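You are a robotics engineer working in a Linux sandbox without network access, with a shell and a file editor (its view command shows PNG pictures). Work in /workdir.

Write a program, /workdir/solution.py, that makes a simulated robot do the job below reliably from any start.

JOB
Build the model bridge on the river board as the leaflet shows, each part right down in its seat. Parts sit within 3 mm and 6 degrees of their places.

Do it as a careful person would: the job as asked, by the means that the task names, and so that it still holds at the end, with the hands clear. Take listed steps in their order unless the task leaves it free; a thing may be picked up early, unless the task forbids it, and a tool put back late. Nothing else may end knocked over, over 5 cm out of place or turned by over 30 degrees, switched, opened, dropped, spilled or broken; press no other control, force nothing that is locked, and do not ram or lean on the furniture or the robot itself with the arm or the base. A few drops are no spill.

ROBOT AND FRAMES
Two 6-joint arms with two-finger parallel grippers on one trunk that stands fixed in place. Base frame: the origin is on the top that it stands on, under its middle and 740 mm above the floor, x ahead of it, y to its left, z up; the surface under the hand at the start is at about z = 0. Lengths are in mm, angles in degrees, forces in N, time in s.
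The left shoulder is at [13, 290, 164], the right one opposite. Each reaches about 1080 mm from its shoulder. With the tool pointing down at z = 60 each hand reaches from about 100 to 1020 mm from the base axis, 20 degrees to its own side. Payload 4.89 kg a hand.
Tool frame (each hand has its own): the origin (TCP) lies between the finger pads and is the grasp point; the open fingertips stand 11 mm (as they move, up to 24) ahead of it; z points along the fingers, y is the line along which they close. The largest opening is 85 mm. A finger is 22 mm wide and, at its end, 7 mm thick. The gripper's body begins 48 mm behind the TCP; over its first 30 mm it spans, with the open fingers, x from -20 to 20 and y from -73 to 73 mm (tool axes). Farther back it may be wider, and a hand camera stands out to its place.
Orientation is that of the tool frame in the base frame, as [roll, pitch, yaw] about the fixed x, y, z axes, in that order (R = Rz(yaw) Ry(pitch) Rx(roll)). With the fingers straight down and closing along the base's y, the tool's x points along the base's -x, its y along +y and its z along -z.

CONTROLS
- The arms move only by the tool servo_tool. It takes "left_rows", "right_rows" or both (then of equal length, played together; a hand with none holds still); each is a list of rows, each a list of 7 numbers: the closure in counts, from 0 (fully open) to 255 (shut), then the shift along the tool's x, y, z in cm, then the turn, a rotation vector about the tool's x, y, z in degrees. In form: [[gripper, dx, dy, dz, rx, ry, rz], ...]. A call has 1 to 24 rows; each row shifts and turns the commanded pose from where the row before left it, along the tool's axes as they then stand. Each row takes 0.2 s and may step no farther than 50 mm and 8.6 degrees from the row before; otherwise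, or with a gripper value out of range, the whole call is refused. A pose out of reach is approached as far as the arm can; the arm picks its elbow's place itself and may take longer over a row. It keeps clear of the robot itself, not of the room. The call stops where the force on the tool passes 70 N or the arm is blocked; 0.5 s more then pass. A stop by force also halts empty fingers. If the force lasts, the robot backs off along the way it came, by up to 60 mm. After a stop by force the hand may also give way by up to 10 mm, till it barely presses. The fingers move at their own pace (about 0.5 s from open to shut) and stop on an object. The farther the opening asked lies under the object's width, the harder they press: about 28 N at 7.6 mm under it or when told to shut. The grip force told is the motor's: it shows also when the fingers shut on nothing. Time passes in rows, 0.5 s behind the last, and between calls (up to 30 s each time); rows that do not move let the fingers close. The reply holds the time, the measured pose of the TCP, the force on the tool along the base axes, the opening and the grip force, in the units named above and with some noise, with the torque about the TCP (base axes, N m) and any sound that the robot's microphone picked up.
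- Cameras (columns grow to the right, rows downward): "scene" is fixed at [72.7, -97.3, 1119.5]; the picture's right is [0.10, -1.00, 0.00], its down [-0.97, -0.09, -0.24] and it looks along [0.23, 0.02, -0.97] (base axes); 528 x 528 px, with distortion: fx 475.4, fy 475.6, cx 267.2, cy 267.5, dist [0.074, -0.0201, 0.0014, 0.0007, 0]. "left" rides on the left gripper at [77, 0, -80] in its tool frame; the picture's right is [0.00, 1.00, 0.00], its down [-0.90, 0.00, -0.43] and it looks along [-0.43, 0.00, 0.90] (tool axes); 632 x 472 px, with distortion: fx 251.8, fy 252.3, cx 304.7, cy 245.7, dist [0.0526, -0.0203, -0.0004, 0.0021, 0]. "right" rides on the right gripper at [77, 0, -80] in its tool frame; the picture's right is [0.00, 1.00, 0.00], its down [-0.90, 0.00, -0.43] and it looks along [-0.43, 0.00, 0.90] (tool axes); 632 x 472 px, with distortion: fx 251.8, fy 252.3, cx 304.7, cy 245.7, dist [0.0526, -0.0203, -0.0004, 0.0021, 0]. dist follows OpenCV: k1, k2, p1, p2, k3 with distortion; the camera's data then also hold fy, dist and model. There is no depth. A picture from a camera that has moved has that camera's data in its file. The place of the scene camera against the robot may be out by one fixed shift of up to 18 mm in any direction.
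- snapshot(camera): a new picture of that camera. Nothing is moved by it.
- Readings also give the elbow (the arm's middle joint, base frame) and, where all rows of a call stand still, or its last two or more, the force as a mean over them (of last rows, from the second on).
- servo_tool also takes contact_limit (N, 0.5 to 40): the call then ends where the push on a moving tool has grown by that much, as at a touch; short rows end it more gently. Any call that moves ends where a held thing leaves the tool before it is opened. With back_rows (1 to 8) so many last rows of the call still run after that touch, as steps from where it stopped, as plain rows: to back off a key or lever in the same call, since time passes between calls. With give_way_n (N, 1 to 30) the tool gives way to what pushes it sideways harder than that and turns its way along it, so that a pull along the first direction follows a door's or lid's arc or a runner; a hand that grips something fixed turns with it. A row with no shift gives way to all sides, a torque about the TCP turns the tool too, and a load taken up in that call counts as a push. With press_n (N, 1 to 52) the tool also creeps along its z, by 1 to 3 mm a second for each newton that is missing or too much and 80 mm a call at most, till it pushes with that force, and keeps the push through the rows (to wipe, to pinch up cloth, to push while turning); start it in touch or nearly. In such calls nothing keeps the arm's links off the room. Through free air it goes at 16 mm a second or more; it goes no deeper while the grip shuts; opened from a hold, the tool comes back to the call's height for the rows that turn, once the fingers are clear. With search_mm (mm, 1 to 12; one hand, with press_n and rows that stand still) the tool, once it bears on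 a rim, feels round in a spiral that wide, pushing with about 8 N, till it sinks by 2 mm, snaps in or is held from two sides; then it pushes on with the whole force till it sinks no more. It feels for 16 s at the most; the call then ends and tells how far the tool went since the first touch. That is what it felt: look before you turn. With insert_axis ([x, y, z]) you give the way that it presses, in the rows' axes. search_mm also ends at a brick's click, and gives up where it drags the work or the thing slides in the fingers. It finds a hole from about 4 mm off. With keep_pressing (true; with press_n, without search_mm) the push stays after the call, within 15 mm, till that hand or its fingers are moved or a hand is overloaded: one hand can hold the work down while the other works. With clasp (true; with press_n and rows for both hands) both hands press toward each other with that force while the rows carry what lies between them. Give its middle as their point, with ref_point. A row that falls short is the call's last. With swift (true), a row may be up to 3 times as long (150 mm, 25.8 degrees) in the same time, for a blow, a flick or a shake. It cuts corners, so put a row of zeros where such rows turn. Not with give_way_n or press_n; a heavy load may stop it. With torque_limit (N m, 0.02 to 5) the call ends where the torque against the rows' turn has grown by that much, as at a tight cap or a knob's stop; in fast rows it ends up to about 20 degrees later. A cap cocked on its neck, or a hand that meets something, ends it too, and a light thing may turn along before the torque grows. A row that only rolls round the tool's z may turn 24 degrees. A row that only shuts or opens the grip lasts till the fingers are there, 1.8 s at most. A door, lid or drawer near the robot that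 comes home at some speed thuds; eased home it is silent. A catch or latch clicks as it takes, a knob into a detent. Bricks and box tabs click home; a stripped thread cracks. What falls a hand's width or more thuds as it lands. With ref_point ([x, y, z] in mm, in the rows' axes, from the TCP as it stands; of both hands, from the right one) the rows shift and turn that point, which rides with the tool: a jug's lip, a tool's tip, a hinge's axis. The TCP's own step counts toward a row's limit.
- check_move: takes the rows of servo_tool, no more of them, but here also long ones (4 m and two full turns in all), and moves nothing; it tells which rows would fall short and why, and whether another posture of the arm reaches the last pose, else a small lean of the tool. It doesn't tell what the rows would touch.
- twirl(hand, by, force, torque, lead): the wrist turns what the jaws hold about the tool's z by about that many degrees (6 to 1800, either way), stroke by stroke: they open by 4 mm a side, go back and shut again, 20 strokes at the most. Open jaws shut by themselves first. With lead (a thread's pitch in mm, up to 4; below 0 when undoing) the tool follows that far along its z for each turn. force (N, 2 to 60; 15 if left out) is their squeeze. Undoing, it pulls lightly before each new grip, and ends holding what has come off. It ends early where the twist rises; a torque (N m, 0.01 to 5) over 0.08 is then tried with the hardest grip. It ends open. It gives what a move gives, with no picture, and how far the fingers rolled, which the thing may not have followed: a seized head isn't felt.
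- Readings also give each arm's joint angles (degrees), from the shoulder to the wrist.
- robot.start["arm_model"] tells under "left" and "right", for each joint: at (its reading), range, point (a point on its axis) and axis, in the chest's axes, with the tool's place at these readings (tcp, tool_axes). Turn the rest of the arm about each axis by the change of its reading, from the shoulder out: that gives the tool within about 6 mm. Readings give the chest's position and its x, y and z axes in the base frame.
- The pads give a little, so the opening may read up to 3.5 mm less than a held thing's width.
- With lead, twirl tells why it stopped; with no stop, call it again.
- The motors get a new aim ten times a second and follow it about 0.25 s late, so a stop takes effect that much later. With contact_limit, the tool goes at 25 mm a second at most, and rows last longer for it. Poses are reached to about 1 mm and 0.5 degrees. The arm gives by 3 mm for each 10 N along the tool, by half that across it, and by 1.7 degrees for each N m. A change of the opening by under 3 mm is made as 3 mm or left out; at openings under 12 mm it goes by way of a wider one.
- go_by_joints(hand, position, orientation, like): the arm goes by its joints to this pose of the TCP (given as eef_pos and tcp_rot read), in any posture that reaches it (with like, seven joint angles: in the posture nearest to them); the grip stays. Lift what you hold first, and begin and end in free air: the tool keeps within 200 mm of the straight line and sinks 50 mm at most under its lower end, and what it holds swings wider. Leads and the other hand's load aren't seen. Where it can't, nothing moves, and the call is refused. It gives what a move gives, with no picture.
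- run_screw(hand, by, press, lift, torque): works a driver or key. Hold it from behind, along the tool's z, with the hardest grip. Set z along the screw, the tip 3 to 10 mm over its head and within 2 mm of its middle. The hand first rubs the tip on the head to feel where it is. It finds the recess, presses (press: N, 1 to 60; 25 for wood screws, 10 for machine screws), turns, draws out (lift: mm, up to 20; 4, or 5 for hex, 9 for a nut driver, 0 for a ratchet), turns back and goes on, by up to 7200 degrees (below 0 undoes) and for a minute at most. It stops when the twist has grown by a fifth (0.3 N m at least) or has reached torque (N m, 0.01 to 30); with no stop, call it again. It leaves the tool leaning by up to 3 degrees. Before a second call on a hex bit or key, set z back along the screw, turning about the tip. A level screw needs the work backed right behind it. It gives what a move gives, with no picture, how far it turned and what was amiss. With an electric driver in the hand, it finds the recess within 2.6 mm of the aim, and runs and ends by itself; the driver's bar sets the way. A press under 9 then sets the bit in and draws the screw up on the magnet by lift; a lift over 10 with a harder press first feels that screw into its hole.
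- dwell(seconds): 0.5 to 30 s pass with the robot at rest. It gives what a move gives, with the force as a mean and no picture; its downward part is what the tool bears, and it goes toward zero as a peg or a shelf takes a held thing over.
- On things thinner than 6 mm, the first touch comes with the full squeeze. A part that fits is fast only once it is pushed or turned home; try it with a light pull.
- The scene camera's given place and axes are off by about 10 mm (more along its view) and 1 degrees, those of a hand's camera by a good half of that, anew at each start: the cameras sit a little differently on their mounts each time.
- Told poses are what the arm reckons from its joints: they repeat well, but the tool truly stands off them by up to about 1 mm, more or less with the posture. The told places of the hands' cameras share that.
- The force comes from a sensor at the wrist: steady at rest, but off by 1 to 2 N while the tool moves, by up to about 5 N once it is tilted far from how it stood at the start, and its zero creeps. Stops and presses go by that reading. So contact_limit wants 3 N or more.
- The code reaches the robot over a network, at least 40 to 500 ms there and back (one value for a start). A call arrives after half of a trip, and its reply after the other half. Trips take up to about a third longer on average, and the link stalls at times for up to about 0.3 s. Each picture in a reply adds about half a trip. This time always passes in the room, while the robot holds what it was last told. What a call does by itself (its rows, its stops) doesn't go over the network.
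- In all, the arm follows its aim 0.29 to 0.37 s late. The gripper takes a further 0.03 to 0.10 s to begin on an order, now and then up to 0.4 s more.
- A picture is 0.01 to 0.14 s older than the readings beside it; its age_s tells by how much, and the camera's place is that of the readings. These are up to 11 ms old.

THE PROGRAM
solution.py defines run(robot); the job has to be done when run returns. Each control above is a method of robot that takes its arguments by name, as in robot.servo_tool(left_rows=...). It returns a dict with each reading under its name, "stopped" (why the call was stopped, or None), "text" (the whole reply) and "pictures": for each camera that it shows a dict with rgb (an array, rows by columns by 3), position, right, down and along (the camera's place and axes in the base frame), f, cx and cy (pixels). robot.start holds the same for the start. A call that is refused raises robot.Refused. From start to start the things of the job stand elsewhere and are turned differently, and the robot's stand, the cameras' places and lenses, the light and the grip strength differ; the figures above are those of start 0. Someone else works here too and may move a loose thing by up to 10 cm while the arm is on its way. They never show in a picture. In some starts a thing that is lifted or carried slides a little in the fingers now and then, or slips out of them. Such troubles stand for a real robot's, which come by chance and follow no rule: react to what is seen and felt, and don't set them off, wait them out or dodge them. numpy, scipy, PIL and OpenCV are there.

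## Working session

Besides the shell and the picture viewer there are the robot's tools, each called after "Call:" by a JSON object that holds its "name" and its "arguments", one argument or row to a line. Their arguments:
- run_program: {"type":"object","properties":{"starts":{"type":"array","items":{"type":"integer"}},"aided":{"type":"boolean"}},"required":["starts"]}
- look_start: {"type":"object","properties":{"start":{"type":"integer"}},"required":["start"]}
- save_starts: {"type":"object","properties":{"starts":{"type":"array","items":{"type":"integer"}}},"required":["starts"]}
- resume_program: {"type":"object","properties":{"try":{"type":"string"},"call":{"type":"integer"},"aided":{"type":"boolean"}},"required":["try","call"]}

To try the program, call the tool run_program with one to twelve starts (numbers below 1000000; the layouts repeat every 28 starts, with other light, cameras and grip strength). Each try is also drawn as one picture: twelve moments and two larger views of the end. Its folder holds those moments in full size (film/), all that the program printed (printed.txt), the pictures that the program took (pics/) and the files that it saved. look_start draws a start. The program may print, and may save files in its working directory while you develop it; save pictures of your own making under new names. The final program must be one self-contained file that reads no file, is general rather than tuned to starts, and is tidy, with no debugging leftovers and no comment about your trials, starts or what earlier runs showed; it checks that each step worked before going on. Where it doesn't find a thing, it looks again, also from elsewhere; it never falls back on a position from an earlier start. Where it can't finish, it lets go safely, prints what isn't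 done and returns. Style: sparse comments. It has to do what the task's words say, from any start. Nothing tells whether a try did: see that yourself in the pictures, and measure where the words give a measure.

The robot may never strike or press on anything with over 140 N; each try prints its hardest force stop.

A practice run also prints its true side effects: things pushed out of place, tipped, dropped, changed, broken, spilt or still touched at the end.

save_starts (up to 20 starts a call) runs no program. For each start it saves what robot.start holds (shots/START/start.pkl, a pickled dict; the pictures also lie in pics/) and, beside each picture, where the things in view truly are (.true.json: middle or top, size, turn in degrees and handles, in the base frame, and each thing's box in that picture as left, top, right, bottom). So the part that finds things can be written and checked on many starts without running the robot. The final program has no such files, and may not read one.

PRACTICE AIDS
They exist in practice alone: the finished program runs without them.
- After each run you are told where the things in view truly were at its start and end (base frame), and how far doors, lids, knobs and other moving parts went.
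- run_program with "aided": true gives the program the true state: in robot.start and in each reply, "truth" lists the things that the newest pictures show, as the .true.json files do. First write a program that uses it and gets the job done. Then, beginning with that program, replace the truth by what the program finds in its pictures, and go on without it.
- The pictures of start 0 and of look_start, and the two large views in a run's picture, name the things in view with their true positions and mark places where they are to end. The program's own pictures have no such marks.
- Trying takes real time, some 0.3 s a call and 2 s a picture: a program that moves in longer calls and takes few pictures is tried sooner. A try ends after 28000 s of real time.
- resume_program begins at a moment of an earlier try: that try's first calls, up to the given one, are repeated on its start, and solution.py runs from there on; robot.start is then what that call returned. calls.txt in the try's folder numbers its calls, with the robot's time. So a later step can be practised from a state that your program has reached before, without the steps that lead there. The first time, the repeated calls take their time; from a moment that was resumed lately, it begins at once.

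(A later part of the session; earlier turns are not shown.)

```bash
cd /workdir && cat src/e_motion.py src/f_grips.py
```

```text
# ---------------------------------------------------------------- moving

class Setback(Exception):
    """A step did not work out. lost: the shape that has gone missing, and where it was last known to be."""

    def __init__(self, text, lost=None):
        super().__init__(text)
        self.lost = lost


class Load:
    """A part in a hand: its shape, its pose in the tool's frame, its width between the pads, and whether that pose is sure."""

    def __init__(self, shape, T, width, sure=True):
        self.shape, self.T, self.width, self.sure = shape, T, width, sure


def carried_cloud(load):
    if load:
        return np.r_[hand_cloud(load.width)[::4], apply(load.T, load.shape.cloud[::3]), apply(load.T, load.shape.hull.points)]
    return hand_cloud(85)[::4]


def rest_poses(hand):
    poses = []
    for angle, span, z in itertools.product((10, -15, 35, -40, 60, -80, -120, -160, 90, 120), (400, 300), (380, 500)):
        a = -SIDE[hand] * angle
        poses.append(tool(*(SHOULDER[hand] + apply(pose(yaw=a), [span, 0, 0]))[:2], z, a))
    return [T for T, slack in zip(poses, Posture(hand, poses).slack()) if slack > 10]


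def crossings(hand, A, B, wide):
    """Simple ways from A to B: straight, round the shoulder, and by a stop nearer to it or farther out."""
    for span, arc in itertools.product((None, 400, 520, 330)[:1 + 3 * wide], (False, True)):
        stops = [A, B]
        if span:
            half = sweep(hand, A, B, True)
            stops.insert(1, half[(len(half) - 1) // 2].copy())
            stops[1][:2, 3] = SHOULDER[hand][:2] + span * unit(stops[1][:2, 3] - SHOULDER[hand][:2])
        yield stops, arc


class Arms:
    """Plays paths on the arms and keeps track of the commanded poses."""

    def __init__(self, robot, room):
        self.robot, self.reading, self.room = robot, robot.start, room
        self.aim = {h: self.measured(h) for h in HANDS}
        self.doubt = dict.fromkeys(HANDS, 0.3)
        self.opening, self.load = dict.fromkeys(HANDS, 85), dict.fromkeys(HANDS)
        self.rests, self.link_room = {h: rest_poses(h) for h in HANDS}, 14.0

    def measured(self, hand):
        return pose(*self.reading[hand + "_eef_pos"], *self.reading[hand + "_tcp_rot"][::-1])

    def gap(self, hand):
        return self.reading[hand + "_finger_gap"]

    def force(self, hand):
        return np.array(self.reading.get(hand + "_mean force") or self.reading[hand + "_wrist_force"], float)

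    def rows(self, hand, poses):
        steps = [untwist(inv(a) @ b) * [0.1, 0.1, 0.1, 1, 1, 1] for a, b in zip([self.aim[hand]] + poses, poses)]
        return [[255 - 3 * self.opening[hand], *map(float, step)] for step in steps]

    def play(self, hand, poses=(), still=0, retreating=False, **options):
        """Runs through the poses; tells whether a touch ended the move."""
        path = [T for a, b in itertools.pairwise([self.aim[hand], *poses]) for T in between(a, b, 49, 8.5)]
        poses = path + [path[-1] if path else self.aim[hand]] * still
        for i in range(0, len(poses), 24):
            chunk, start, load = poses[i:i + 24], self.aim[hand], self.load[hand]
            try:
                self.reading = self.robot.servo_tool(**{hand + "_rows": self.rows(hand, chunk)}, **options)
            except self.robot.Refused as refusal:
                raise Setback(f"a move of the {hand} hand was refused: {refusal}") from None
            stop, end, reached = self.reading["stopped"] or "", chunk[-1], self.measured(hand)
            touched = "as much as was asked" in stop
            if touched:
                way = unit(end[:3, 3] - start[:3, 3])
                self.aim[hand] = shifted(end, way * (way @ (reached - end)[:3, 3]))
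            elif "press_n" in options:
                self.aim[hand], self.doubt[hand] = raised(reached, -0.36 * self.force(hand)[2]), 4.0
            elif stop or np.abs(untwist(inv(end) @ reached)).max() > 8:
                self.aim[hand], self.doubt[hand], stop = reached, 4.0, stop or "it fell short"
            else:
                self.aim[hand] = end
            if load and ("left the tool" in stop or self.gap(hand) < load.width - 4):
                self.load[hand] = None
                raise Setback(f"the {load.shape.name} slipped out of the {hand} hand", (load.shape, apply(reached @ load.T, load.shape.middle)))
            if touched:
                return True
            if stop:
                passed = [start] + chunk
                last = np.argmin([np.linalg.norm(untwist(inv(T) @ reached)) for T in passed])
                if not retreating:
                    self.play(hand, [passed[max(0, last - 1)]], retreating=True)
                raise Setback(f"the {hand} hand was stopped: {stop}")
        if path and still and not options:
            # Resting poses scatter about the commanded one, so their running mean tells where that lies.
            gain = self.doubt[hand] / (self.doubt[hand] + 1)
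            self.aim[hand] = self.aim[hand] @ twist(gain * untwist(inv(self.aim[hand]) @ self.measured(hand)))
            self.doubt[hand] = gain + 0.05
        return False

    def line(self, hand, goal, step=30.0, still=0, **options):
        return self.play(hand, between(self.aim[hand], goal, step), still, **options)

    def press(self, hand, force, poses=(), still=4):
        self.play(hand, poses, still, press_n=force, insert_axis=[float(v) for v in -self.aim[hand][2, :3]])

    def press_home(self, hand, force):
        for _ in range(4):
            self.press(hand, force)
            if self.force(hand)[2] > 0.7 * force:
                return

    def set_fingers(self, hand, opening):
        self.opening[hand] = min(85, opening)
        if opening:
            self.load[hand] = None
        self.play(hand, still=2)

    def rise(self, hand, height):
        """Goes straight up to this height, or as far toward it as the arm can."""
        poses = [raised(self.aim[hand], dz) for dz in np.arange(0, height - self.aim[hand][2, 3] + 10, 20)]
        if len(poses) > 1:
            slack = Posture(hand, poses).slack()
            slack = np.minimum(slack, Posture(hand, poses).slack_to(Posture(OTHER[hand], self.aim[OTHER[hand]])))
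            self.line(hand, poses[np.cumprod(slack >= min(0, slack[0] - 1)).sum() - 1], still=2)

    def reachable(self, hand, poses):
        spaced = [poses[i] for i in np.unique(np.linspace(0, len(poses) - 1, 25).round().astype(int)[1:])]
        try:
            return "fall short" not in self.robot.check_move(**{hand + "_rows": self.rows(hand, spaced)})["text"]
        except self.robot.Refused:
            return False

    def routes(self, hand, start, goal, load, solids):
        """Ways that rise, cross over and come down again, clear of the solids and of the arm itself. Loads stay low."""
        cloud, ends, clutter = carried_cloud(load), Posture(hand, [start, goal], load), [self.room.clutter]
        low = [apply(T, cloud)[:, 2].min() for T in (start, goal)]
        slack = min(0.0, ends.slack().min() - 1)
        link_room = min(self.link_room, link_clearance(Posture(hand, start), solids + clutter)[0] - 2)
        margin = min(12.0, clearance(raised(start, max(0.0, 120 - low[0])), cloud, solids) - 5, clearance(goal, cloud, solids) - 1)

        def ways(level, plain):
            A, B = (raised(T, max(0.0, level - z)) for T, z in zip((start, goal), low))
            while B[2, 3] > goal[2, 3] and Posture(hand, B).bend[0] < 15 and np.linalg.norm((B - goal)[:2, 3]) < 80:
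                B = shifted(B, 10 * unit((SHOULDER[hand] - B[:3, 3]) * [1, 1, 0]))
            ascent = between(start, A, 30) + [A] if A[2, 3] > start[2, 3] + 1 else []
            descent = [B] + between(B, goal, 35) if B[2, 3] > goal[2, 3] else []
            for stops, arc in crossings(hand, A, B, level >= 120) if plain else ((way, False) for way in detours(hand, A, B, load, slack)):
                onward = [T for a, b in itertools.pairwise(stops) for T in sweep(hand, a, b, arc)] + descent
                posture = Posture(hand, ascent + onward, load)
                if posture.slack().min() >= slack and np.abs(np.diff(posture.roll)).max(initial=0) < 90:
                    if link_clearance(posture, solids + clutter).min() > link_room:
                        dense = [T for a, b in itertools.pairwise([A] + onward) for T in between(a, b, 16, 6)]
                        if clearance(dense, cloud, solids + clutter * (level < 120)) > margin:
                            yield ascent + onward

        found = False
        if link_clearance(Posture(hand, goal), solids + clutter)[0] > link_room:
            for level in [24, 42, 66, 98] * bool(load) + [120, 160, 220, 300]:
                for path in ways(level, True):
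                    found = True
                    yield path
            if not found:
                yield from ways(150, False)

    def refuges(self, hand, coming):
        """Poses in which this arm would be clear of the other one's coming postures: the roomy ones first, the present one best."""
        slacks = [(min(p.slack_to(Posture(hand, T)).min() for p in coming), T) for T in [self.aim[hand]] + self.rests[hand]]
        return [T for slack, T in sorted(slacks, key=lambda pair: pair[0] < 30) if slack > 0]

    def make_way(self, hand, coming, polite=True):
        refuges = self.refuges(hand, coming)
        moves = (T is self.aim[hand] or not self.load[hand] and self.travel(hand, T, polite=polite) for T in refuges[:6])
        return any(moves) or any(T is self.aim[hand] for T in refuges)

    def travel(self, hand, goal, then=(), polite=False):
        """Goes to the goal through free air; the poses in then, which are to follow, have to be open as well.

        A polite move leaves the other arm where it is."""
        other, then, load = OTHER[hand], list(then), self.load[hand]
        for i, path in enumerate(itertools.islice(self.routes(hand, self.aim[hand], goal, load, self.room.obstacles()), 12)):
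            posture = Posture(hand, path + then, load)
            slack = posture.slack_to(Posture(other, self.aim[other]))
            if slack.min() < 30 and not polite and i < 3 and self.make_way(other, [posture]) or slack.min() > np.clip(slack[0] - 1, -8, 0):
                if self.reachable(hand, path + then):
                    self.play(hand, path, still=2)
                    return True
        return False
# ---------------------------------------------------------------- grips

# Holds for seating a part: heading of the hand, width, height of the fingertips, places along the pads, cost.
HOLDS = {PIER: [(90, 24, 12, (0,), 0), (0, 56, 12, (0,), 2)],
         DECK: [(0, 58, 2.5, (0, 20, -20, 40, -40), 0)],
         TRUSS: [(0, 6, 44, (0, 21, -21, 40, -40), 0)],
         BEAM: [(90, 10, 4, (0,), 0)],
         RAMP: [(0, 44, 11.5, (14, 26, 38), 0)]}
# Holds from any side: a turn that takes y to the closing line, the width, and points midway between the pads.
ANY_HOLDS = {PIER: [(pose(yaw=90), 24, [(0, y, 17) for y in (0, 14, -14)]), (pose(), 56, [(0, 0, 17)])],
             DECK: [(pose(), 58, [(x, 0, 7) for x in (0, 40, -40, 75, -75)])],
             TRUSS: [(pose(roll=90), 72, [(x, 0, 36) for x in (21, -21, 45, -45)]),
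                     (pose(), 6, [(0, 0, 54), (40, 0, 54), (-40, 0, 54), (0, 0, 14), (55, 0, 14), (-55, 0, 14)])],
             BEAM: [(pose(yaw=90), 10, [(0, y, 11) for y in (0, 16, -16)]), (pose(), 62, [(0, 0, 10)]), (pose(roll=90), 20, [(0, 0, 10)])],
             RAMP: [(pose(), 44, [(14, 0, 16), (36, 0, 22)]), (pose(roll=90, pitch=-10), 39, [(20, 0, 17.6)])]}
# How a part can be laid on the table, upright first.
LIES = {PIER: [pose(), pose(pitch=90), pose(pitch=-90), pose(roll=90), pose(roll=-90)],
        DECK: [pose(), pose(roll=180)],
        TRUSS: [pose(), pose(roll=90), pose(roll=-90)],
        BEAM: [pose(), pose(pitch=90), pose(pitch=-90)],
        RAMP: [pose(), pose(pitch=90)]}


class Grip:
    """A way to hold a shape: the tool's pose in the shape's frame, and the width between the pads."""

    def __init__(self, T, width, cost):
        self.T, self.width, self.cost = T, width, cost
        self.tips = apply(T, box_points((-11, 11), (-width / 2 - 7, width / 2 + 7), (fingertip(width),)))


@functools.cache
def grips(shape):
    found = []
    for yaw, width, low, places, cost in HOLDS[shape]:
        for place, flip, tilt in itertools.product(places, (0, 180), (0, 10, -10, 20, -20, 30, -30, 40, -40)):
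            z = low + 10 * np.cos(np.radians(tilt)) + 11 * abs(np.sin(np.radians(tilt)))
            T = pose(yaw=yaw) @ tool(place, 0, z, flip, tilt) @ pose(z=10 - fingertip(width))
            if clearance(T, hand_cloud(width + 6), shape.bodies) > 2:
                found.append(Grip(T, width, cost + (abs(place - places[0]) / 18) ** 1.5))
    return found


@functools.cache
def any_grips(shape):
    """Grips from all round, the cheaper the more of the pads bears on the part."""
    found = []
    for turn, width, points in ANY_HOLDS[shape]:
        pads = box_points((width / 2 - 1.5, 1.5 - width / 2), np.arange(-10, 11, 2), fingertip(width) - np.arange(0.75, 30, 1.5))[:, [1, 0, 2]]
        offsets = [twist((aside, 0, depth - fingertip(width), 0, 0, 0)) for aside in (0, 4, -4, 8, -8) for depth in (9, 5, 2.2, 0, -2, -4.5)]
        for point, angle in itertools.product(points, range(0, 360, 15)):
            side = pose(*point) @ turn @ pose(pitch=angle)
            for T in side @ np.array(offsets):
                area = 3 * (shape.hull.distance(apply(T, pads)) < 0).reshape(2, -1).sum(1).min()
                if area > 45:
                    cost = 200 / area + np.linalg.norm(point - shape.middle) / 60
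                    found += [Grip(T, width, cost), Grip(T @ np.diag([-1, -1, 1, 1]), width, cost)]
    return found


def tightness(room, ample):
    return np.where(room > 1.5, 4 * np.maximum(1 - room / ample, 0) ** 2, np.inf)


def stance_costs(hand, tools, solids):
    """For each pose of the tool, how awkward it is for the arm to come down to it."""
    tilt, span = np.degrees(np.arccos(np.clip(-tools[:, 2, 2], -1, 1))), np.linalg.norm((tools[:, :3, 3] - SHOULDER[hand])[:, :2], axis=1)
    slack = np.min([Posture(hand, backed(tools, distance)).slack() for distance in (-2, 30, 60, 110)], 0)
    costs = tightness(slack, 20) + (tilt / 20) ** 2 + span / 700
    able = costs < np.inf
    costs[able] += tightness(link_clearance(Posture(hand, tools[able]), solids) - 14, 16)
    return costs


def usable(shape, T, holds):
    """The grips that come from above, more or less, and stay off what the shape rests on."""
    floor = shape.lowest(T) + 0.6 - T[2, 3]
    return [g for g in holds if T[2, :3] @ g.T[:3, 2] < -0.56 and (g.tips @ T[2, :3]).min() > floor]


def descent_room(T, gap, solids):
    return clearance([backed(T, distance) for distance in (3, 12, 25, 45, 70)], hand_cloud(gap), solids)
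```

```bash
cd /workdir && cat src/g_room.py
```

```text
# ---------------------------------------------------------------- knowing the room

CELLS = box_points(np.arange(-160, 681, 40), np.arange(-960, 961, 40), (0,))
SIGHT = 520.0


class Thing:
    """What stands and moves as one: a loose part, the holder with its trusses, the board with what is built.

    level: the height that it lies square on; with None it is propped up, and views are those that showed how."""

    def __init__(self, shape, T, level=0.0, views=()):
        self.shape, self.T, self.level, self.views = shape, T, level, list(views)

    def resting(self):
        return self.shape.laid(self.T, self.level)


class Part:
    """One member of a thing."""

    def __init__(self, thing, index=0):
        self.thing, self.index, self.shape = thing, index, thing.shape.members[index][0]

    @property
    def T(self):
        return self.thing.T @ self.thing.shape.members[self.index][1]

    @property
    def middle(self):
        return apply(self.T, self.shape.middle)


class Clutter:
    """Coloured things that are no part of the kit, carved out of space by the views in which bare table shows."""
    STEP = np.array([12.0, 12.0, 24.0])
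    points = np.array([[0.0, -960.0, 4.0], [696.0, 960.0, 148.0]])

    def __init__(self):
        self.voxels = np.stack(np.meshgrid(*map(np.arange, self.points[0], self.points[1] + 1, self.STEP), indexing="ij"), -1)
        self.suspect, self.empty = np.zeros((2, *self.voxels.shape[:3]), bool)
        self.empty[..., -2:] = True
        self.gaps = np.full(self.empty.shape, 99.0)

    def carve(self, view, unexplained, screened):
        foreign = ((np.linalg.norm(view.chroma, axis=2) > 0.17) & (view.light > -1.2) & unexplained).astype(np.uint8)
        foreign = cv2.dilate(cv2.morphologyEx(foreign, cv2.MORPH_OPEN, np.ones((5, 5))), np.ones((9, 9)))
        uv, depth = view.project(self.voxels)
        seen = (depth > 50) & (depth < 600) & (sample(view.free * ~screened, uv) > 0.99)
        hit = sample(foreign, uv) > 0
        self.suspect |= seen & hit
        self.empty |= seen & ~hit
        filled = self.suspect & ~self.empty
        filled &= ndimage.binary_dilation(ndimage.binary_opening(filled[..., 0], np.ones((2, 2))), iterations=5)[..., None]
        self.gaps = ndimage.distance_transform_edt(~filled, self.STEP) - 8 if filled.any() else self.gaps * 0 + 99

    def distance(self, points):
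        inside = np.clip(points, *self.points)
        gaps = ndimage.map_coordinates(self.gaps, np.moveaxis((inside - self.points[0]) / self.STEP, -1, 0), order=1, mode="nearest")
        return gaps + np.linalg.norm(points - inside, axis=-1)


def bodies(things):
    return [body for thing in things for body in moved(thing.shape.bodies, thing.T)]


def solids(things):
    return [solid for thing in things for solid in moved(thing.shape.solids, thing.T)]


def outline(view, pieces):
    mask = np.zeros(view.free.shape, np.uint8)
    for piece in pieces:
        view.cover(mask, piece.points, 1)
    return cv2.dilate(mask, np.ones((7, 7))) > 0


def convincing(fit, support=0.46):
    """Edges and colours have to agree; glare may wash the colours out, and then the edges must be the clearer."""
    return (fit is not None and fit.seen > 0.6 and fit.colour > 0.1 and fit.support > support
            and fit.support + 0.5 * min(fit.colour, 0.65) > 0.68)


def rough_board_fit(view, guess, least):
    """The board's pose as a camera sees it that may sit well off its told place."""
    fit = Fit([view], BOARD, guess, (10, 10, 10, 1, 1, 3), search=(12, 12, 0, 0, 0, 2))
    fit = Fit([view], BOARD, fit.T, (10, 10, 10, 1, 1, 3), search=(4, 4, 14, 0, 0, 0))
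    fit = Fit([view], BOARD, fit.T, (20, 20, 20, 3, 3, 3), search=(4, 4, 4, 0, 0, 0))
    return fit if fit.support > 0.6 and fit.count > least else None


def lookouts(hand, camera):
    """High poses of a hand that don't swing the shoulder out ahead, and which cells of the table each of them shows."""
    poses = np.array([tool(x, -SIDE[hand] * y, 325, yaw, tilt) for x, y, yaw, tilt in itertools.product(
        (0, 130, 260, 390), range(0, 781, 130), range(-120, 181, 60), (0, 20))])
    posture = Posture(hand, poses)
    good, shown = (posture.slack() > 10) & (-SIDE[hand] * posture.pan < 70), []
    for T, a, b in zip(poses[good] @ camera, posture.a[good], posture.b[good]):
        x, y, z = apply(inv(T), CELLS).T
        seen = (np.abs(x) < 1.05 * z) & (y > -0.85 * z) & (y < np.maximum(0.15 * z, np.abs(x) - 0.3 * z))
        seen &= np.sqrt(x * x + y * y + z * z) < SIGHT
        gaps = segment_gap(T[:3, 3], CELLS[seen, None], np.r_[a[:5], MAST[0]], np.r_[b[:5], MAST[1]])
        seen[seen] = (gaps > np.r_[LINK_RADII[:5], MAST[2]] + 20).all(1)
        shown.append(seen)
    return poses[good], np.array(shown, np.float32)


class Room:
    """What is known to stand where."""

    def __init__(self):
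        self.site, self.built, self.things, self.rack = None, [], [], RACK
        self.clutter, self.ground = Clutter(), []

    def everything(self):
        return self.things + [self.site] * (self.site is not None)

    def others(self, thing):
        return [t for t in self.everything() if t is not thing]

    def leaflets(self):
        return [t for t in self.things if t.shape is LEAFLET]

    def parts(self, *shapes):
        return [Part(t, i) for t in self.things for i, (member, _) in enumerate(t.shape.members) if member in shapes]

    def open_seats(self, shape):
        return [seat for seat in SEATS[shape] if not any(seat is T for _, T in self.built)]

    def missing(self, *shapes):
        return any(len(self.parts(shape)) < len(self.open_seats(shape)) for shape in shapes)

    def back(self):
        """Where the wall behind the leaflet begins, if that has been found."""
        return min((t.T[0, 3] + 115 for t in self.leaflets() if abs(t.T[1, 3] - self.site.T[1, 3]) < 350), default=None)

    def obstacles(self, but=None):
        """Solids to keep clear of, but for one part; until the leaflet is found, all the space where it might stand."""
        x, back = self.site.T[0, 3] if self.site else 0.0, self.back()
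        walls = [(back, 2000)] if back else [(max(570, x + 330), 2000), (max(350, x + 130), 270)]
        found = [TABLE] + [block((near, 2000), (-2000, 2000), (0, height), "any") for near, height in walls]
        for thing in self.everything():
            for i, (member, T) in enumerate(thing.shape.members):
                if not but or (thing, i) != (but.thing, but.index):
                    found += moved(member.bodies, thing.T @ T)
        return found

    def add(self, thing):
        self.things.append(thing)
        self.ground += list(apply(thing.T, thing.shape.hull.points))

    def remove(self, part):
        self.things.remove(part.thing)
        rest = [member for i, member in enumerate(part.thing.shape.members) if i != part.index]
        if rest:
            self.rack = joined("rack", rest)
            self.add(Thing(self.rack, part.thing.T))

    def set_built(self, built):
        self.built, self.site.shape = built, joined("bridge", [(BOARD, pose())] + built, 360)


class Scout:
    """Looks round with the hand cameras and keeps the knowledge of the room up to date."""

    def __init__(self, robot, room, arms):
        self.robot, self.room, self.arms = robot, room, arms
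        self.told = {h: inv(arms.measured(h)) @ told_place(robot.start["pictures"][h]) for h in HANDS}
        self.mounts, self.tints = {h: np.eye(4) for h in HANDS}, {h: [] for h in HANDS}
        self.lookouts = {h: lookouts(h, self.told[h]) for h in HANDS}
        self.looks, self.sightings, self.recent = np.zeros(len(CELLS)), [], []

    def hands(self):
        """The hands of which it is known how their cameras sit."""
        return [h for h in HANDS if sum(sighting[0] == h for sighting in self.sightings) >= 3]

    def look(self, hand):
        picture = self.robot.snapshot(camera=hand)["pictures"][hand]
        T, links = self.arms.measured(hand), list(zip(*MAST))
        for h in HANDS:
            posture = Posture(h, self.arms.measured(h))
            links += list(zip(posture.a[0], posture.b[0], LINK_RADII))[:5 if h == hand else None]
        gripper = [Solid(apply(T, piece)) for piece in gripper_pieces(self.arms.gap(hand))]
        view = View(picture, T @ self.told[hand], self.mounts[hand], self.tints[hand], gripper, links)
        view.hand, view.tool = hand, T
        REC.view(view)  # dev
        return view

    def survey_look(self, hand):
        view = self.look(hand)
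        self.recent = self.recent[-13:] + [view]
        uv, depth = view.project(CELLS)
        rays = CELLS - view.T[:3, 3]
        clear = cast(view.T[:3, 3], rays, bodies(t for t in self.room.everything() if t.shape.size[2] > 60))[0] > 0.97
        inside = sample(cv2.erode(view.free, np.ones((41, 41)), borderValue=0), uv) > 0.99
        self.looks += inside & clear & (depth > 0) & (np.linalg.norm(rays, axis=1) < SIGHT)
        return view

    def look_further(self, focus, width):
        """Takes a picture from where most can be seen of what has been seen least."""
        want = np.exp(-(np.linalg.norm(CELLS[:, :2] - focus[:2], axis=1) / width) ** 2) * 0.3 ** self.looks
        want[CELLS[:, 0] > (self.room.back() or 570)] = 0
        options = []
        for hand in HANDS:
            poses, shown = self.lookouts[hand]
            way = np.linalg.norm(poses[:, :3] - self.arms.aim[hand][:3], axis=1) @ [100, 100, 0, 1]
            options += [(cells @ want / (1 + d / 1500), hand, T, cells) for d, T, cells in zip(way, poses, shown)]
        obstacles = self.room.obstacles()
        options = (o for o in sorted(options, key=lambda o: -o[0]) if descent_room(o[2], 85, obstacles) > 20)
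        for _, hand, T, cells in itertools.islice(options, 12):
            self.looks += 0.5 * cells
            if self.arms.travel(hand, T):
                trace("lookout", hand, T[:3, 3], heading(T) + 180)  # dev
                return self.survey_look(hand)
        raise Setback("there is no way to a place to look from")

    def look_at(self, hand, places, z, yaw):
        """A picture of one of these places from about this height and heading, if the hand can get there."""
        obstacles = self.room.obstacles()
        poses = (pose(*place[:2], z, yaw + turn) @ tool(77 - (z + 80) * np.tan(np.radians(10 + tilt)), 0, 0, 0, tilt)
                 for turn, place, tilt in itertools.product((0, 25, -25), places, (0, 15)))
        poses = (T for T in poses if Posture(hand, T).slack()[0] > 8 and descent_room(T, 85, obstacles) > 20)
        if any(self.arms.travel(hand, T) for T in itertools.islice(poses, 3)):
            return self.survey_look(hand)

    def looks_round(self, place, heights):
        """Pictures of a place from several sides, with the nearer hand first."""
        hands = sorted(self.hands(), key=lambda h: np.linalg.norm(place - SHOULDER[h]))
        for z, hand, turn in itertools.product(heights, hands, (0, 70, -70, 130, -130)):
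            x, y, _ = place - SHOULDER[hand]
            view = self.look_at(hand, [place], z, np.degrees(np.arctan2(y, x)) + turn)
            if view:
                yield view

    def sight_board(self, view):
        """Adds a view of the bare board to those that tell how the cameras sit."""
        room = self.room
        fit = room.site and rough_board_fit(view, room.site.T, 130)
        if not fit:
            seeds = template(BOARD).seeds(view, view.free > 0)[:3]
            fits = (rough_board_fit(view, T, 190) for seed in seeds for T in template(BOARD).guesses([view], seed))
            fit = next(filter(None, fits), None)
            if not fit:
                trace("no board")  # dev
                return False
            self.sightings, room.site = [], Thing(BOARD, fit.T)
        self.sightings.append((view.hand, view.told, inv(view.T) @ fit.T, fit.covariance))
        mounts, room.site.T = calibrate(self.sightings, room.site.resting())
        self.mounts.update(mounts)
        for v in self.recent:
            v.T = v.told @ self.mounts[v.hand]
        trace("board", view.hand, fit.count, fit.support, room.site.T[:2, 3], heading(room.site.T), untwist(mounts[view.hand]))  # dev
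        return True

    def study_board(self, hand):
        """Looks at the board from several heights and sides."""
        good = 0
        for z, yaw in ((280, 0), (200, 90), (135, 0), (135, -60), (200, -90), (160, 45), (240, -45)):
            board = self.room.site.T
            places = apply(board, box_points((0, 70, -70, 140, -140), (0,), (0,)))
            view = good < 4 and self.look_at(hand, places, z, wrap(heading(board) + 90, 180) + SIDE[hand] * yaw)
            good += bool(view and self.sight_board(view))

    def unexplained(self, view, colour=None):
        """The part of a view that shows no known thing, or none of this colour."""
        known = self.room.everything()
        pieces = [s for s in solids(known) if s.colour in (colour, "any")] + bodies(self.room.leaflets()) if colour else bodies(known)
        return ~outline(view, pieces) & (view.free > 0)

    def backdrop(self, thing=None):
        return solids(t for t in self.room.others(thing) if t.shape is not LEAFLET)

    def find_leaflets(self, view):
        for seed in template(LEAFLET).seeds(view, self.unexplained(view))[:3]:
            if not any(np.linalg.norm(seed[:2] - t.T[:2, 3]) < 230 for t in self.room.leaflets()):
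                views = [v for v in self.recent if sample(v.free, v.project(seed[None])[0])[0] > 0.5][-5:] or [view]
                fit = template(LEAFLET).find(views, seed, np.arange(-15, 16, 5.0))
                if fit and fit.support > 0.45 and fit.colour > 0.3:
                    trace("leaflet", fit.T[:2, 3], fit.support, fit.colour, fit.seen)  # dev
                    self.room.things.append(Thing(LEAFLET, fit.T))

    def in_plain_sight(self, view, thing):
        points = apply(thing.T, (thing.shape.hull.points + thing.shape.middle) / 2)
        uv, depth = view.project(points)
        rays = points - view.T[:3, 3]
        hidden = cast(view.T[:3, 3], rays, bodies(self.room.others(thing)))[0] < 1
        return ((sample(view.free, uv) > 0.5) & (depth > 30) & ~hidden).mean() > 0.7 and np.linalg.norm(rays[0]) < SIGHT

    def confirm(self, view, thing):
        """Measures a thing's place anew; tells whether it is still about there."""
        shape, around = thing.shape, self.backdrop(thing)
        if thing.level is None:
            fit = template(shape).refit(thing.views + [view], thing.T, around)
        else:
            up, turn = thing.T[2, :3], min(5, 500 / shape.size.max())
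            fit = Fit([view], shape, thing.resting(), by_axis(up, 0.7, 5, 4, 0.25), around, by_axis(up, 0, 4, turn, 0))
        there = convincing(template(shape).judged([view], fit), 0.35)
        if not there and thing.level == 0 and lean(thing.T) < 10:
            trace("doubt", shape.name, fit.support, fit.colour, fit.seen, fit.count)  # dev
            fit = template(shape).find([view], thing.T[:3, 3])
            there = convincing(fit)
        if there:
            trace("confirm", shape.name, fit.support, fit.colour, fit.seen, fit.count, untwist(inv(thing.T) @ fit.T))  # dev
            thing.T = fit.T
        return there

    def locate(self, view, part):
        """Measures a part's place anew, or drops it if it is gone; a truss may have been pushed along its slot."""
        room, thing, members = self.room, part.thing, list(part.thing.shape.members)
        if not self.confirm(view, thing):
            room.things.remove(thing)
        elif len(members) > 1:
            around = self.backdrop(thing) + moved(joined("rest", members[:part.index] + members[part.index + 1:]).solids, thing.T)
            fit = strongest(Fit([view], TRUSS, T, (6, 0.7, 0.5, 0.7, 0.3, 0.4), around, (6, 0, 0, 0, 0, 0)) for T in TRUSS.slides(part.T, 0.36))
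            trace(" slot", fit.support, fit.count, untwist(inv(part.T) @ fit.T))  # dev
            if fit.support < 0.5:
                room.remove(part)
            elif TRUSS.apart(fit.T, part.T) > 3:
                members[part.index] = TRUSS, inv(thing.T) @ fit.T
                thing.shape = room.rack = joined("rack", members)

    def digest(self, view, but=None):
        """Drops the things that a view shows to be gone, and adds the upright ones that are new in it, but for one shape."""
        room = self.room
        for thing in list(room.things):
            if thing.shape is not LEAFLET and self.in_plain_sight(view, thing):
                colour = template(thing.shape).agreement([view], thing.T)[0]
                if colour < 0.3 and not self.confirm(view, thing) and colour < 0.15:
                    trace("gone", thing.shape.name, thing.T[:2, 3], colour)  # dev
                    room.things.remove(thing)
        racks = [room.rack] * (room.missing(TRUSS) and all(t.shape is not room.rack for t in room.things))
        for shape in racks + [shape for shape in (DECK, RAMP, BEAM, PIER) if room.open_seats(shape) and shape is not but]:
            for seed in template(shape).seeds(view, self.unexplained(view)):
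                fit = template(shape).find([view], seed)
                if convincing(fit) and clearance(fit.T, shape.cloud, room.obstacles()) > -3:
                    trace("found", shape.name, fit.T[:2, 3], heading(fit.T), fit.support, fit.colour, fit.seen)  # dev
                    room.add(Thing(shape, fit.T))

    def carve(self, view):
        self.room.clutter.carve(view, self.unexplained(view), outline(view, bodies(self.room.leaflets())))

    def take_in(self, view):
        self.digest(view)
        self.carve(view)

    def explore(self):
        """Finds the board, learns from it how the cameras sit, and looks round for the parts."""
        room = self.room
        for hand in HANDS:
            self.arms.rise(hand, 325)
        if not any(self.sight_board(self.look_further(np.array([220.0, 0.0]), 500)) for _ in range(12)):
            raise Setback("the river board was not found")
        for _ in range(4):
            self.find_leaflets(self.recent[-1])
            if room.back():
                break
            self.look_further(room.site.T[:3, 3] + [280, 0, 0], 200)
        for hand in HANDS:
            self.study_board(hand)
        if not self.hands():
            raise Setback("the river board was not seen well enough")
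        room.things = []
        for action, view in itertools.product((self.find_leaflets, self.digest, self.carve), self.recent):
            action(view)
        for _ in range(10):
            if room.missing(*SEATS):
                view = self.look_further(room.site.T[:3, 3], 450)
                self.find_leaflets(view)
                self.take_in(view)

    def examine(self, shape, view, seed):
        """Looks closely at a patch of colour; if it is a part of this shape, whichever way up, that is added."""
        room, views = self.room, [view, *itertools.islice(self.looks_round(seed, (180, 250)), 3)]
        guesses = template(shape).tumbled_guesses(views, view.T[:3, 3], seed) + template(shape).guesses(views, seed)
        guesses += [T for T in room.site.T @ np.array(room.open_seats(shape)) if np.linalg.norm((T[:3, 3] - seed)[:2]) < 120]
        fit = template(shape).find_tumbled(views, guesses, self.backdrop())
        if fit: trace("examined", shape.name, seed, len(views), fit.support, fit.colour, fit.seen, untwist(fit.T))  # dev
        if convincing(fit) and all(np.linalg.norm(apply(fit.T, shape.middle) - part.middle) > 12 for part in room.parts(shape)):
            level = next((z for z in (0.0, BOARD.size[2]) if shape.apart(fit.T, shape.laid(fit.T, z)) < 3), None)
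            room.add(Thing(shape, fit.T, level, views[1:] if level is None else ()))

    def hunt(self, shape, place):
        """Looks for missing parts of a shape, first closely round a place and then ever more widely."""
        self.looks[:], tried = 0, []
        wider = (self.look_further(place, width) for width in (150, 200, 300, 300, 450, 450, 450, 600))
        for view in itertools.chain(itertools.islice(self.looks_round(place, (260,)), 2), wider):
            self.digest(view, shape)
            colours = [COLOURS[template(shape).main]] + ["wood"] * (shape in (DECK, RAMP))
            seeds = [seed for colour in colours for seed in template(shape).seeds(view, self.unexplained(view, colour), colour)]
            seeds = (seed for seed in sorted(seeds, key=lambda seed: np.linalg.norm(seed - place))
                     if all(np.linalg.norm(seed - old) > 35 for old in tried))
            for seed in itertools.islice(seeds, 2):
                if self.room.missing(shape):
                    tried.append(seed)
                    self.examine(shape, view, seed)
            if not self.room.missing(shape):
                return

    def find_board_again(self, hand):
        """Looks from higher up for the board, which has been moved."""
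        site, load = self.room.site, self.arms.load[hand]
        self.arms.rise(hand, 300)
        view = self.look(hand)
        if load:
            view.hide(moved(load.shape.solids, view.tool @ load.T))
        fit = template(site.shape).find([view], site.T[:3, 3], heading(site.T) + np.arange(-45, 46, 5.0))
        if fit and fit.support > 0.5:
            site.T = fit.T
```

```bash
cd /workdir && cat src/h_plan.py; cat devtail.py mk.py ed.py sh.py st.py why.py
```

```text
# ---------------------------------------------------------------- planning

HOVER = 60.0


class Move:
    """Which hand takes which part how, and where it puts it: into a seat, or else onto the table."""

    def __init__(self, cost, hand, part, grip, target, seat=None):
        self.cost, self.hand, self.part, self.grip, self.target, self.seat = cost, hand, part, grip, target, seat
        self.opening, self.course = None, None

    def pick(self):
        return self.part.T @ self.grip.T

    def load(self):
        return Load(self.part.shape, inv(self.grip.T), self.grip.width)

    def stops(self, load, source, room, around):
        """Where the carrying may end: next to a seat, so that the part doesn't hide it."""
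        goal = self.target @ inv(load.T)
        if self.seat is None:
            yield raised(goal, 28)
            return
        cloud, above = carried_cloud(load), raised(goal, DEPTHS[load.shape] + 35)
        nearer, outward = -np.sign(goal[:2, 1] @ (goal - source)[:2, 3]), unit(room.site.T[:3, :2] @ self.seat[:2, 3])
        for out, side in itertools.product((0, 20), (55 * nearer, -55 * nearer, 0)):
            aside = shifted(above, side * goal[:3, 1] + out * outward)
            if clearance(between(above, aside, 10), cloud, around) > 1.5 and clearance(aside, cloud, around) > 13:
                if Posture(self.hand, aside, load).slack()[0] > 3:
                    yield aside


def ranked(moves, surcharge):
    """The moves, cheapest first; the surcharge is slow to reckon and is added only as far as needed."""
    ready = []
    for move in sorted((m for m in moves if m.cost < np.inf), key=lambda m: m.cost):
        while ready and ready[0].cost <= move.cost:
            yield ready.pop(0)
        move.cost += surcharge(move)
        if move.cost < np.inf:
            bisect.insort(ready, move, key=lambda m: m.cost)
    yield from ready


def varied(moves, most):
    """For each hand the first few moves that differ in its direction or in the way that the part is to lie."""
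    kinds = {hand: set() for hand in HANDS}
    for move in moves:
        kind = tuple(np.round(np.r_[2 * move.pick()[:3, 2], move.pick()[:3, 0], move.target[2, :3]]))
        if kind not in kinds[move.hand] and len(kinds[move.hand]) < most:
            kinds[move.hand].add(kind)
            yield move
        if all(len(seen) == most for seen in kinds.values()):
            return


class Planner:
    """Chooses the next move."""

    def __init__(self, room, arms, scout):
        self.room, self.arms, self.scout, self.failures = room, arms, scout, []

    def note_failure(self, move):
        self.failures.append((move.hand, move.grip, move.part.middle))

    def takes(self, part, holds, around):
        """For each hand, the grips that it can take a part with, and what each costs."""
        holds = usable(part.shape, part.T, holds)
        for hand in self.scout.hands() if holds else ():
            costs = stance_costs(hand, part.T @ np.array([grip.T for grip in holds]), around) + [grip.cost for grip in holds]
            for failed_hand, failed, place in self.failures:
                if failed_hand == hand and np.linalg.norm(place - part.middle) < 20:
                    costs += [1.5 + 4 * (np.abs(grip.T - failed.T)[:3, :3].max() < 0.3) for grip in holds]
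            if (costs < np.inf).any():
                yield hand, [grip for grip, cost in zip(holds, costs) if cost < np.inf], costs[costs < np.inf]

    def room_to_take(self, move, around):
        """Sets how wide the fingers open, and tells what the want of room costs."""
        wide, narrow = (min(85, move.grip.width + play) for play in (20, 10))
        costs = {gap: tightness(descent_room(move.pick(), gap, around), 10) + (gap < wide) for gap in (wide, narrow)}
        move.opening = min(costs, key=costs.get)
        return costs[move.opening] + np.clip(4 - 0.4 * clearance(move.pick(), hand_cloud(move.opening), [self.room.clutter]), 0, 6)

    def room_to_put(self, move, around):
        return tightness(descent_room(move.target @ move.grip.T, min(85, move.grip.width + 8), around), 6)

    def targets(self, shape, seat):
        return [self.room.site.T @ seat @ pose(yaw=turn) for turn in range(0, 360, shape.period)]

    def seatings(self, part, seat, around):
        """Moves that take a part straight to this seat, the easiest first."""
        moves, shape = [], part.shape
        for (hand, holds, costs), target in itertools.product(self.takes(part, grips(shape), around), self.targets(shape, seat)):
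            way = np.linalg.norm((target - part.T)[:2, 3]) / 1000 + abs(wrap(heading(target) - heading(part.T))) / 300
            costs = costs + stance_costs(hand, target @ np.array([grip.T for grip in holds]), around) + way
            moves += [Move(cost, hand, part, grip, target, seat) for cost, grip in zip(costs, holds)]
        return ranked(moves, lambda move: self.room_to_put(move, around) + self.room_to_take(move, around))

    def charted(self, move):
        """Whether there is a way all along for a move, which the other arm can keep out of."""
        hand, load, pick, around = move.hand, move.load(), move.pick(), self.room.obstacles(move.part)
        lifted = raised(pick, 24)
        carry = next((path for stop in itertools.islice(move.stops(load, lifted, self.room, around), 2)
                      for path in self.arms.routes(hand, lifted, stop, load, around)), None)
        go = carry and next(self.arms.routes(hand, self.arms.aim[hand], backed(pick, HOVER), None, self.room.obstacles()), None)
        if go:
            move.course = [Posture(hand, go + [pick]), Posture(hand, carry + [move.target @ move.grip.T], load)]
        trace("  chart", move.part.shape.name, hand, move.cost, bool(carry), bool(go), bool(go) and len(self.arms.refuges(OTHER[hand], move.course)))  # dev
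        return bool(go and self.arms.refuges(OTHER[hand], move.course))

    def is_clear(self, shape, seat, but):
        loose = bodies(thing for thing in self.room.things if thing is not but.thing)
        return clearance([raised(self.room.site.T @ seat, z) for z in (0, 20)], shape.cloud, loose) > 1

    def direct(self, shape):
        """The best move to a seat, with an eye to what it leaves for the other parts of the shape."""
        parts, seats = self.room.parts(shape), self.room.open_seats(shape)
        options, costs = {}, np.full((max(len(parts), len(seats)),) * 2, 30.0)
        for (i, part), (j, seat) in itertools.product(enumerate(parts), enumerate(seats)):
            moves = self.seatings(part, seat, self.room.obstacles(part))
            best = next(moves, None)
            if best and self.is_clear(shape, seat, part):
                options[i, j], costs[i, j] = itertools.chain([best], moves), best.cost

        def outlook(pair):
            rest = np.delete(np.delete(costs, pair[0], 0), pair[1], 1)
            return 1.01 * costs[pair] + rest[linear_sum_assignment(rest)].sum() - 30 * (parts[pair[0]].thing.level != 0)

        return next((move for pair in sorted(options, key=outlook) for move in varied(options[pair], 4) if self.charted(move)), None)

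    def spots(self, around):
        """Free places on the part of the table where things are known to have stood."""
        ground = Solid(np.r_[self.room.ground, apply(self.room.site.T, BOARD.hull.points), 50 * UP[None]] * [1, 1, 1e3] - [0, 0, 1e3])
        free = np.min([solid.distance(CELLS + 10 * UP) for solid in around + [self.room.clutter] if solid is not TABLE], 0)
        robot = np.min([np.linalg.norm((CELLS - base)[:, :2], axis=1) for base in (*SHOULDER.values(), 0)], 0)
        return CELLS[(ground.distance(CELLS) < 0) & (free > 45) & (robot > 170)]

    def onward_costs(self, shape, places, around):
        """For each of these upright poses, how hard it would be to take the part on from there to the open seats."""
        holds, costs = grips(shape), []
        for seat in self.room.open_seats(shape):
            best = np.full(len(places), 30.0)
            for hand, target in itertools.product(self.scout.hands(), self.targets(shape, seat)):
                stances = stance_costs(hand, target @ np.array([grip.T for grip in holds]), around)
                moves = [Move(cost + grip.cost, hand, None, grip, target) for cost, grip in zip(stances, holds)]
                for move in itertools.islice(ranked(moves, lambda move: self.room_to_put(move, around)), 2):
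                    best = np.minimum(best, move.cost + stance_costs(hand, places @ move.grip.T, around))
            costs.append(best)
        return np.mean(costs, 0)

    def set_downs(self, take, around, later):
        """Ways to end a move with the part on the table, lying as its target does; if upright, where it can go on from."""
        shape, grip, upright = take.part.shape, take.grip, lean(take.target) < 1
        grid = np.array([(x, y, yaw) for x, y, _ in self.spots(around + later) for yaw in range(0, 360, 30)]).reshape(-1, 3)
        targets = twists(grid * [1, 1, 0], grid * UP) @ take.target
        costs = take.cost + stance_costs(take.hand, targets @ grip.T, around)
        costs += sum(np.linalg.norm(grid[:, :2] - T[:2, 3], axis=1) for T in (take.part.T, self.room.site.T)) / 500
        targets, costs = targets[costs < np.inf], costs[costs < np.inf]
        if upright and len(targets):
            costs += self.onward_costs(shape, targets, around + later)

        def surcharge(move):
            free = clearance(move.target, shape.cloud, [s for s in around + later + [self.room.clutter] if s is not TABLE])
            cost = tightness(free - 12, 28) + self.room_to_put(move, around)
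            if upright and cost < np.inf:
                laid = Part(Thing(shape, move.target))
                ways = [next(self.seatings(laid, seat, around + later), None) for seat in self.room.open_seats(shape)]
                cost += 10 * ways.count(None) if any(ways) else np.inf
            return cost

        best = np.argsort(costs)[:60]
        for move in ranked([Move(costs[i], take.hand, take.part, grip, targets[i]) for i in best], surcharge):
            move.opening = take.opening
            yield move

    def lies(self, cost, hand, part, grip):
        """The ways in which the part can be laid down out of this grip; it is best upright, and worst as it lay."""
        for lie in (part.shape.laid(T, 0.0) for T in LIES[part.shape][:1 if lean(part.T) < 20 else None]):
            T = lie @ grip.T
            if usable(part.shape, lie, [grip]) and apply(T, hand_cloud(grip.width))[:, 2].min() > 0.5:
                amiss = 0 if lean(lie) < 1 else 25 + 15 * (lie[2, :3] @ part.T[2, :3] > 0.9)
                yield Move(cost + amiss + (lean(T @ FINGERS_DOWN) / 20) ** 2, hand, part, grip, lie)

    def shift(self, part, later):
        """A move that stands a part up, or lays it where it is easier to take; later: solids that will be there by then."""
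        around, holds = self.room.obstacles(part), grips(part.shape) + any_grips(part.shape)
        takes = [move for hand, fitting, costs in self.takes(part, holds, around) for grip, cost in zip(fitting, costs)
                 for move in self.lies(cost, hand, part, grip)]
        for take in varied(ranked(takes, lambda move: self.room_to_take(move, around)), 5):
            trace("  take", part.shape.name, take.hand, take.cost, take.pick()[:3, 2], take.target[2, :3])  # dev
            for move in itertools.islice(self.set_downs(take, around, later), 2):
                if self.charted(move):
                    return move

    def rising(self, shapes):
        """The solids that the steps of these shapes have yet to add to the bridge."""
        return bodies(Thing(shape, self.room.site.T @ seat) for shape in shapes for seat in self.room.open_seats(shape))

    def take_cost(self, part, around):
        moves = [Move(cost, hand, part, grip, None) for hand, holds, costs in self.takes(part, grips(part.shape), around)
                 for grip, cost in zip(holds, costs)]
        return next((move.cost for move in ranked(moves, lambda move: self.room_to_take(move, around))), np.inf)

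    def next_move(self, shape):
        """First what this step would put out of reach is fetched; then a part is seated, or it or its neighbours shifted."""
        room, order = self.room, list(SEATS)

        def shift(part):
            return self.shift(part, self.rising(order[:order.index(part.shape)]))

        for part in room.parts(*order[order.index(shape) + 1:]):
            around = room.obstacles(part)
            if self.take_cost(part, around + self.rising([shape])) > self.take_cost(part, around) + 4 and (move := shift(part)):
                return move
        own = room.parts(shape)
        near = [part for part in room.parts(*order) if part.shape not in (shape, TRUSS)
                and (part.thing.level != 0 or any(clearance(p.T, shape.cloud, bodies([part.thing])) < 35 for p in own))]
        return self.direct(shape) or next(filter(None, map(shift, own + near)), None)
import pickle, os, time
def trace(*a):
    def f(x):
        if isinstance(x,(float,np.floating)): return f'{x:.2f}'
        if isinstance(x,np.ndarray): return '['+' '.join(f'{v:.1f}' for v in x.ravel())+']'
        return str(x)
    with open('trace.txt','a') as fh: fh.write(f'#{REC.n} '+' '.join(map(f,a))+'\n')
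class Rec:
    n=0; pics=0
    def wrap(self,robot):
        if type(robot).__name__=='Replay': return robot
        rec=self
        class R:
            Refused=robot.Refused; start=robot.start
            def __getattr__(s,name):
                def call(**kw):
                    rec.n+=1
                    try: r=getattr(robot,name)(**kw)
                    except robot.Refused as e:
                        rec.save((name,kw,('refused',str(e)))); raise
                    rec.save((name,kw,r))
                    if name=='servo_tool' and r['stopped'] and 'contact_limit' not in kw: trace('STOP',r['stopped'][:150])
                    return r
                return call
        self.save(('start',{},robot.start)); return R()
    def save(self,item):
        with open('rec.pkl','ab') as fh: pickle.dump(item,fh)
    def view(self,v): v.n=self.n
    def note(self,*a):
        with open('notes.pkl','ab') as fh: pickle.dump((self.n,*a),fh)
REC=Rec()
RESUME=None; TRIAL=None
def _known(robot):
    k={n:v for n,v in globals().items() if isinstance(v,(Shape,type)) and getattr(v,'__module__','')==Shape.__module__ or isinstance(v,Shape)}
    for i,(sh,seats) in enumerate(SEATS.items()):
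        for j,T in enumerate(seats): k[f'seat{i}_{j}']=T
        for j,g in enumerate(grips(sh)): k[f'grip{i}_{j}']=g
    k['robot']=robot
    return k
def checkpoint(self,b):
    ids={id(v):n for n,v in _known(b.arms.robot).items()}
    class P(pickle.Pickler):
        def persistent_id(s,o): return None if isinstance(o,str) else ids.get(id(o)) or ('view' if isinstance(o,View) else None)
    with open(f'ck_{self.n}.pkl','wb') as f: P(f).dump(b)
    trace('CHECKPOINT')
def resume(self,robot):
    k=_known(robot)
    class U(pickle.Unpickler):
        def persistent_load(s,n): return k.get(n)
    b=U(open(RESUME,'rb')).load(); b.scout.recent=[]; b.arms.link_room=14.0
    for t in b.room.things: t.views=[]
    return b
Rec.checkpoint=checkpoint; Rec.resume=resume
import sys,glob,re
parts=[open(f).read().strip('\n') for f in sorted(glob.glob('/workdir/src/*.py'))]
s='\n\n\n'.join(parts)+'\n'
if 'final' in sys.argv: s=''.join(l for l in s.splitlines(True) if not l.rstrip().endswith('# dev'))
else: s+='\n\n'+open('/workdir/devtail.py').read()
for a in sys.argv[1:]:
    if a.endswith('.pkl'): s+=f'\nRESUME={"/workdir/runs/"+a!r}\n'
    elif a.endswith('.py'): s+='\n'+open(a).read()
open('/workdir/solution.py','w').write(s); compile(s,'solution.py','exec'); print(len(s.splitlines()),'lines')
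def edit(p,*pairs):
    p='/workdir/'+p; s=open(p).read()
    for a,b in pairs:
        if isinstance(a,tuple):
            i=s.index(a[0]); j=s.index(a[1],i) if a[1] else len(s); s=s[:i]+b+s[j:]
        else:
            assert s.count(a)==1,(p,a,s.count(a)); s=s.replace(a,b)
    open(p,'w').write(s)
import sys,re
# compact trace: sh.py run [from] [to] [-regex to drop]
run=sys.argv[1]; a=int(sys.argv[2]) if len(sys.argv)>2 else 0; z=int(sys.argv[3]) if len(sys.argv)>3 else 9999
keep=sys.argv[4] if len(sys.argv)>4 else None
for l in open(f'/workdir/runs/{run}/trace.txt'):
    n=int(l.split()[0][1:])
    if not a<=n<=z: continue
    if keep:
        if not re.search(keep,l): continue
    elif re.search(r'CHECKPOINT| site | bearers |chart|  still|lookout| board |  take ',l): continue
    l=l.replace('-0.0','0').replace('0.0 ','0 ') if False else re.sub(r'(?<![\d.])-?0\.0(?!\d)','0',l)
    print(l,end='')
import sys,glob,re,collections,numpy as np
S=collections.defaultdict(list)
for f in sorted(glob.glob(f'/workdir/runs/{sys.argv[1]}/trace.txt')):
    shape=None; last={}
    for l in open(f):
        w=l.split()
        if w[1]=='move': shape=w[2]; last={}
        vec=[np.array(v.split(),float) for v in re.findall(r'\[([^\]]*)\]',l)] if w[1] in('down','slide','right','press','SEATED') else None
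        if w[1] in('down','slide','right','press'): last[w[1]]=vec
        if w[1]=='press': S[shape].append((f.split('/')[-2],w[0],dict(last)))
for s,v in S.items():
    z=np.array([r[2]['press'][0][:3] for r in v]); print(s,len(v),'mean',np.median(z,0).round(1),'z:',' '.join(f'{x:.1f}' for x in np.sort(z[:,2])))
if len(sys.argv)>2:
    for r in S[sys.argv[2]]: print(r[0],r[1],*[f"{k}{v[0][:3]}F{v[1]}" for k,v in r[2].items()])
def why(b,hand,start,goal,load,solids,levels=None):
    clutter=[b.room.clutter]; cloud=carried_cloud(load); low=[apply(T, cloud)[:, 2].min() for T in (start, goal)]
    ends=Posture(hand,[start,goal],load); trace('ends slack',ends.slack(),'pan',ends.pan,'roll',ends.roll,'link',link_clearance(ends,solids+clutter),'margin',clearance(raised(start, max(0.0, 120 - low[0])), cloud, solids),clearance(goal,cloud,solids),'low',np.array(low))
    for level in levels or [24,66]*bool(load)+[120,220]:
        A, B = (raised(T, max(0.0, level - z)) for T, z in zip((start, goal), low))
        ascent = between(start, A, 30) + [A] if A[2, 3] > start[2, 3] + 1 else []
        descent = [B] + between(B, goal, 35) if B[2, 3] > goal[2, 3] else []
        for stops,arc in list(crossings(hand,A,B,level>=120)):
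            onward=[T for a, c in itertools.pairwise(stops) for T in sweep(hand, a, c, arc)] + descent
            p=Posture(hand,ascent+onward,load); s=p.slack(); k=s.argmin()
            dense = [T for a, c in itertools.pairwise([A] + onward) for T in between(a, c, 16, 6)]
            trace(level,len(stops),arc,'slack',s.min(),k,len(s),'roll',np.abs(np.diff(p.roll)).max(initial=0),'link',link_clearance(p,solids+clutter).min(),'cl',clearance(dense,cloud,solids+clutter*(level<120)))
    trace('detours',len(list(itertools.islice(detours(hand,A,B,load,0),20))))
```

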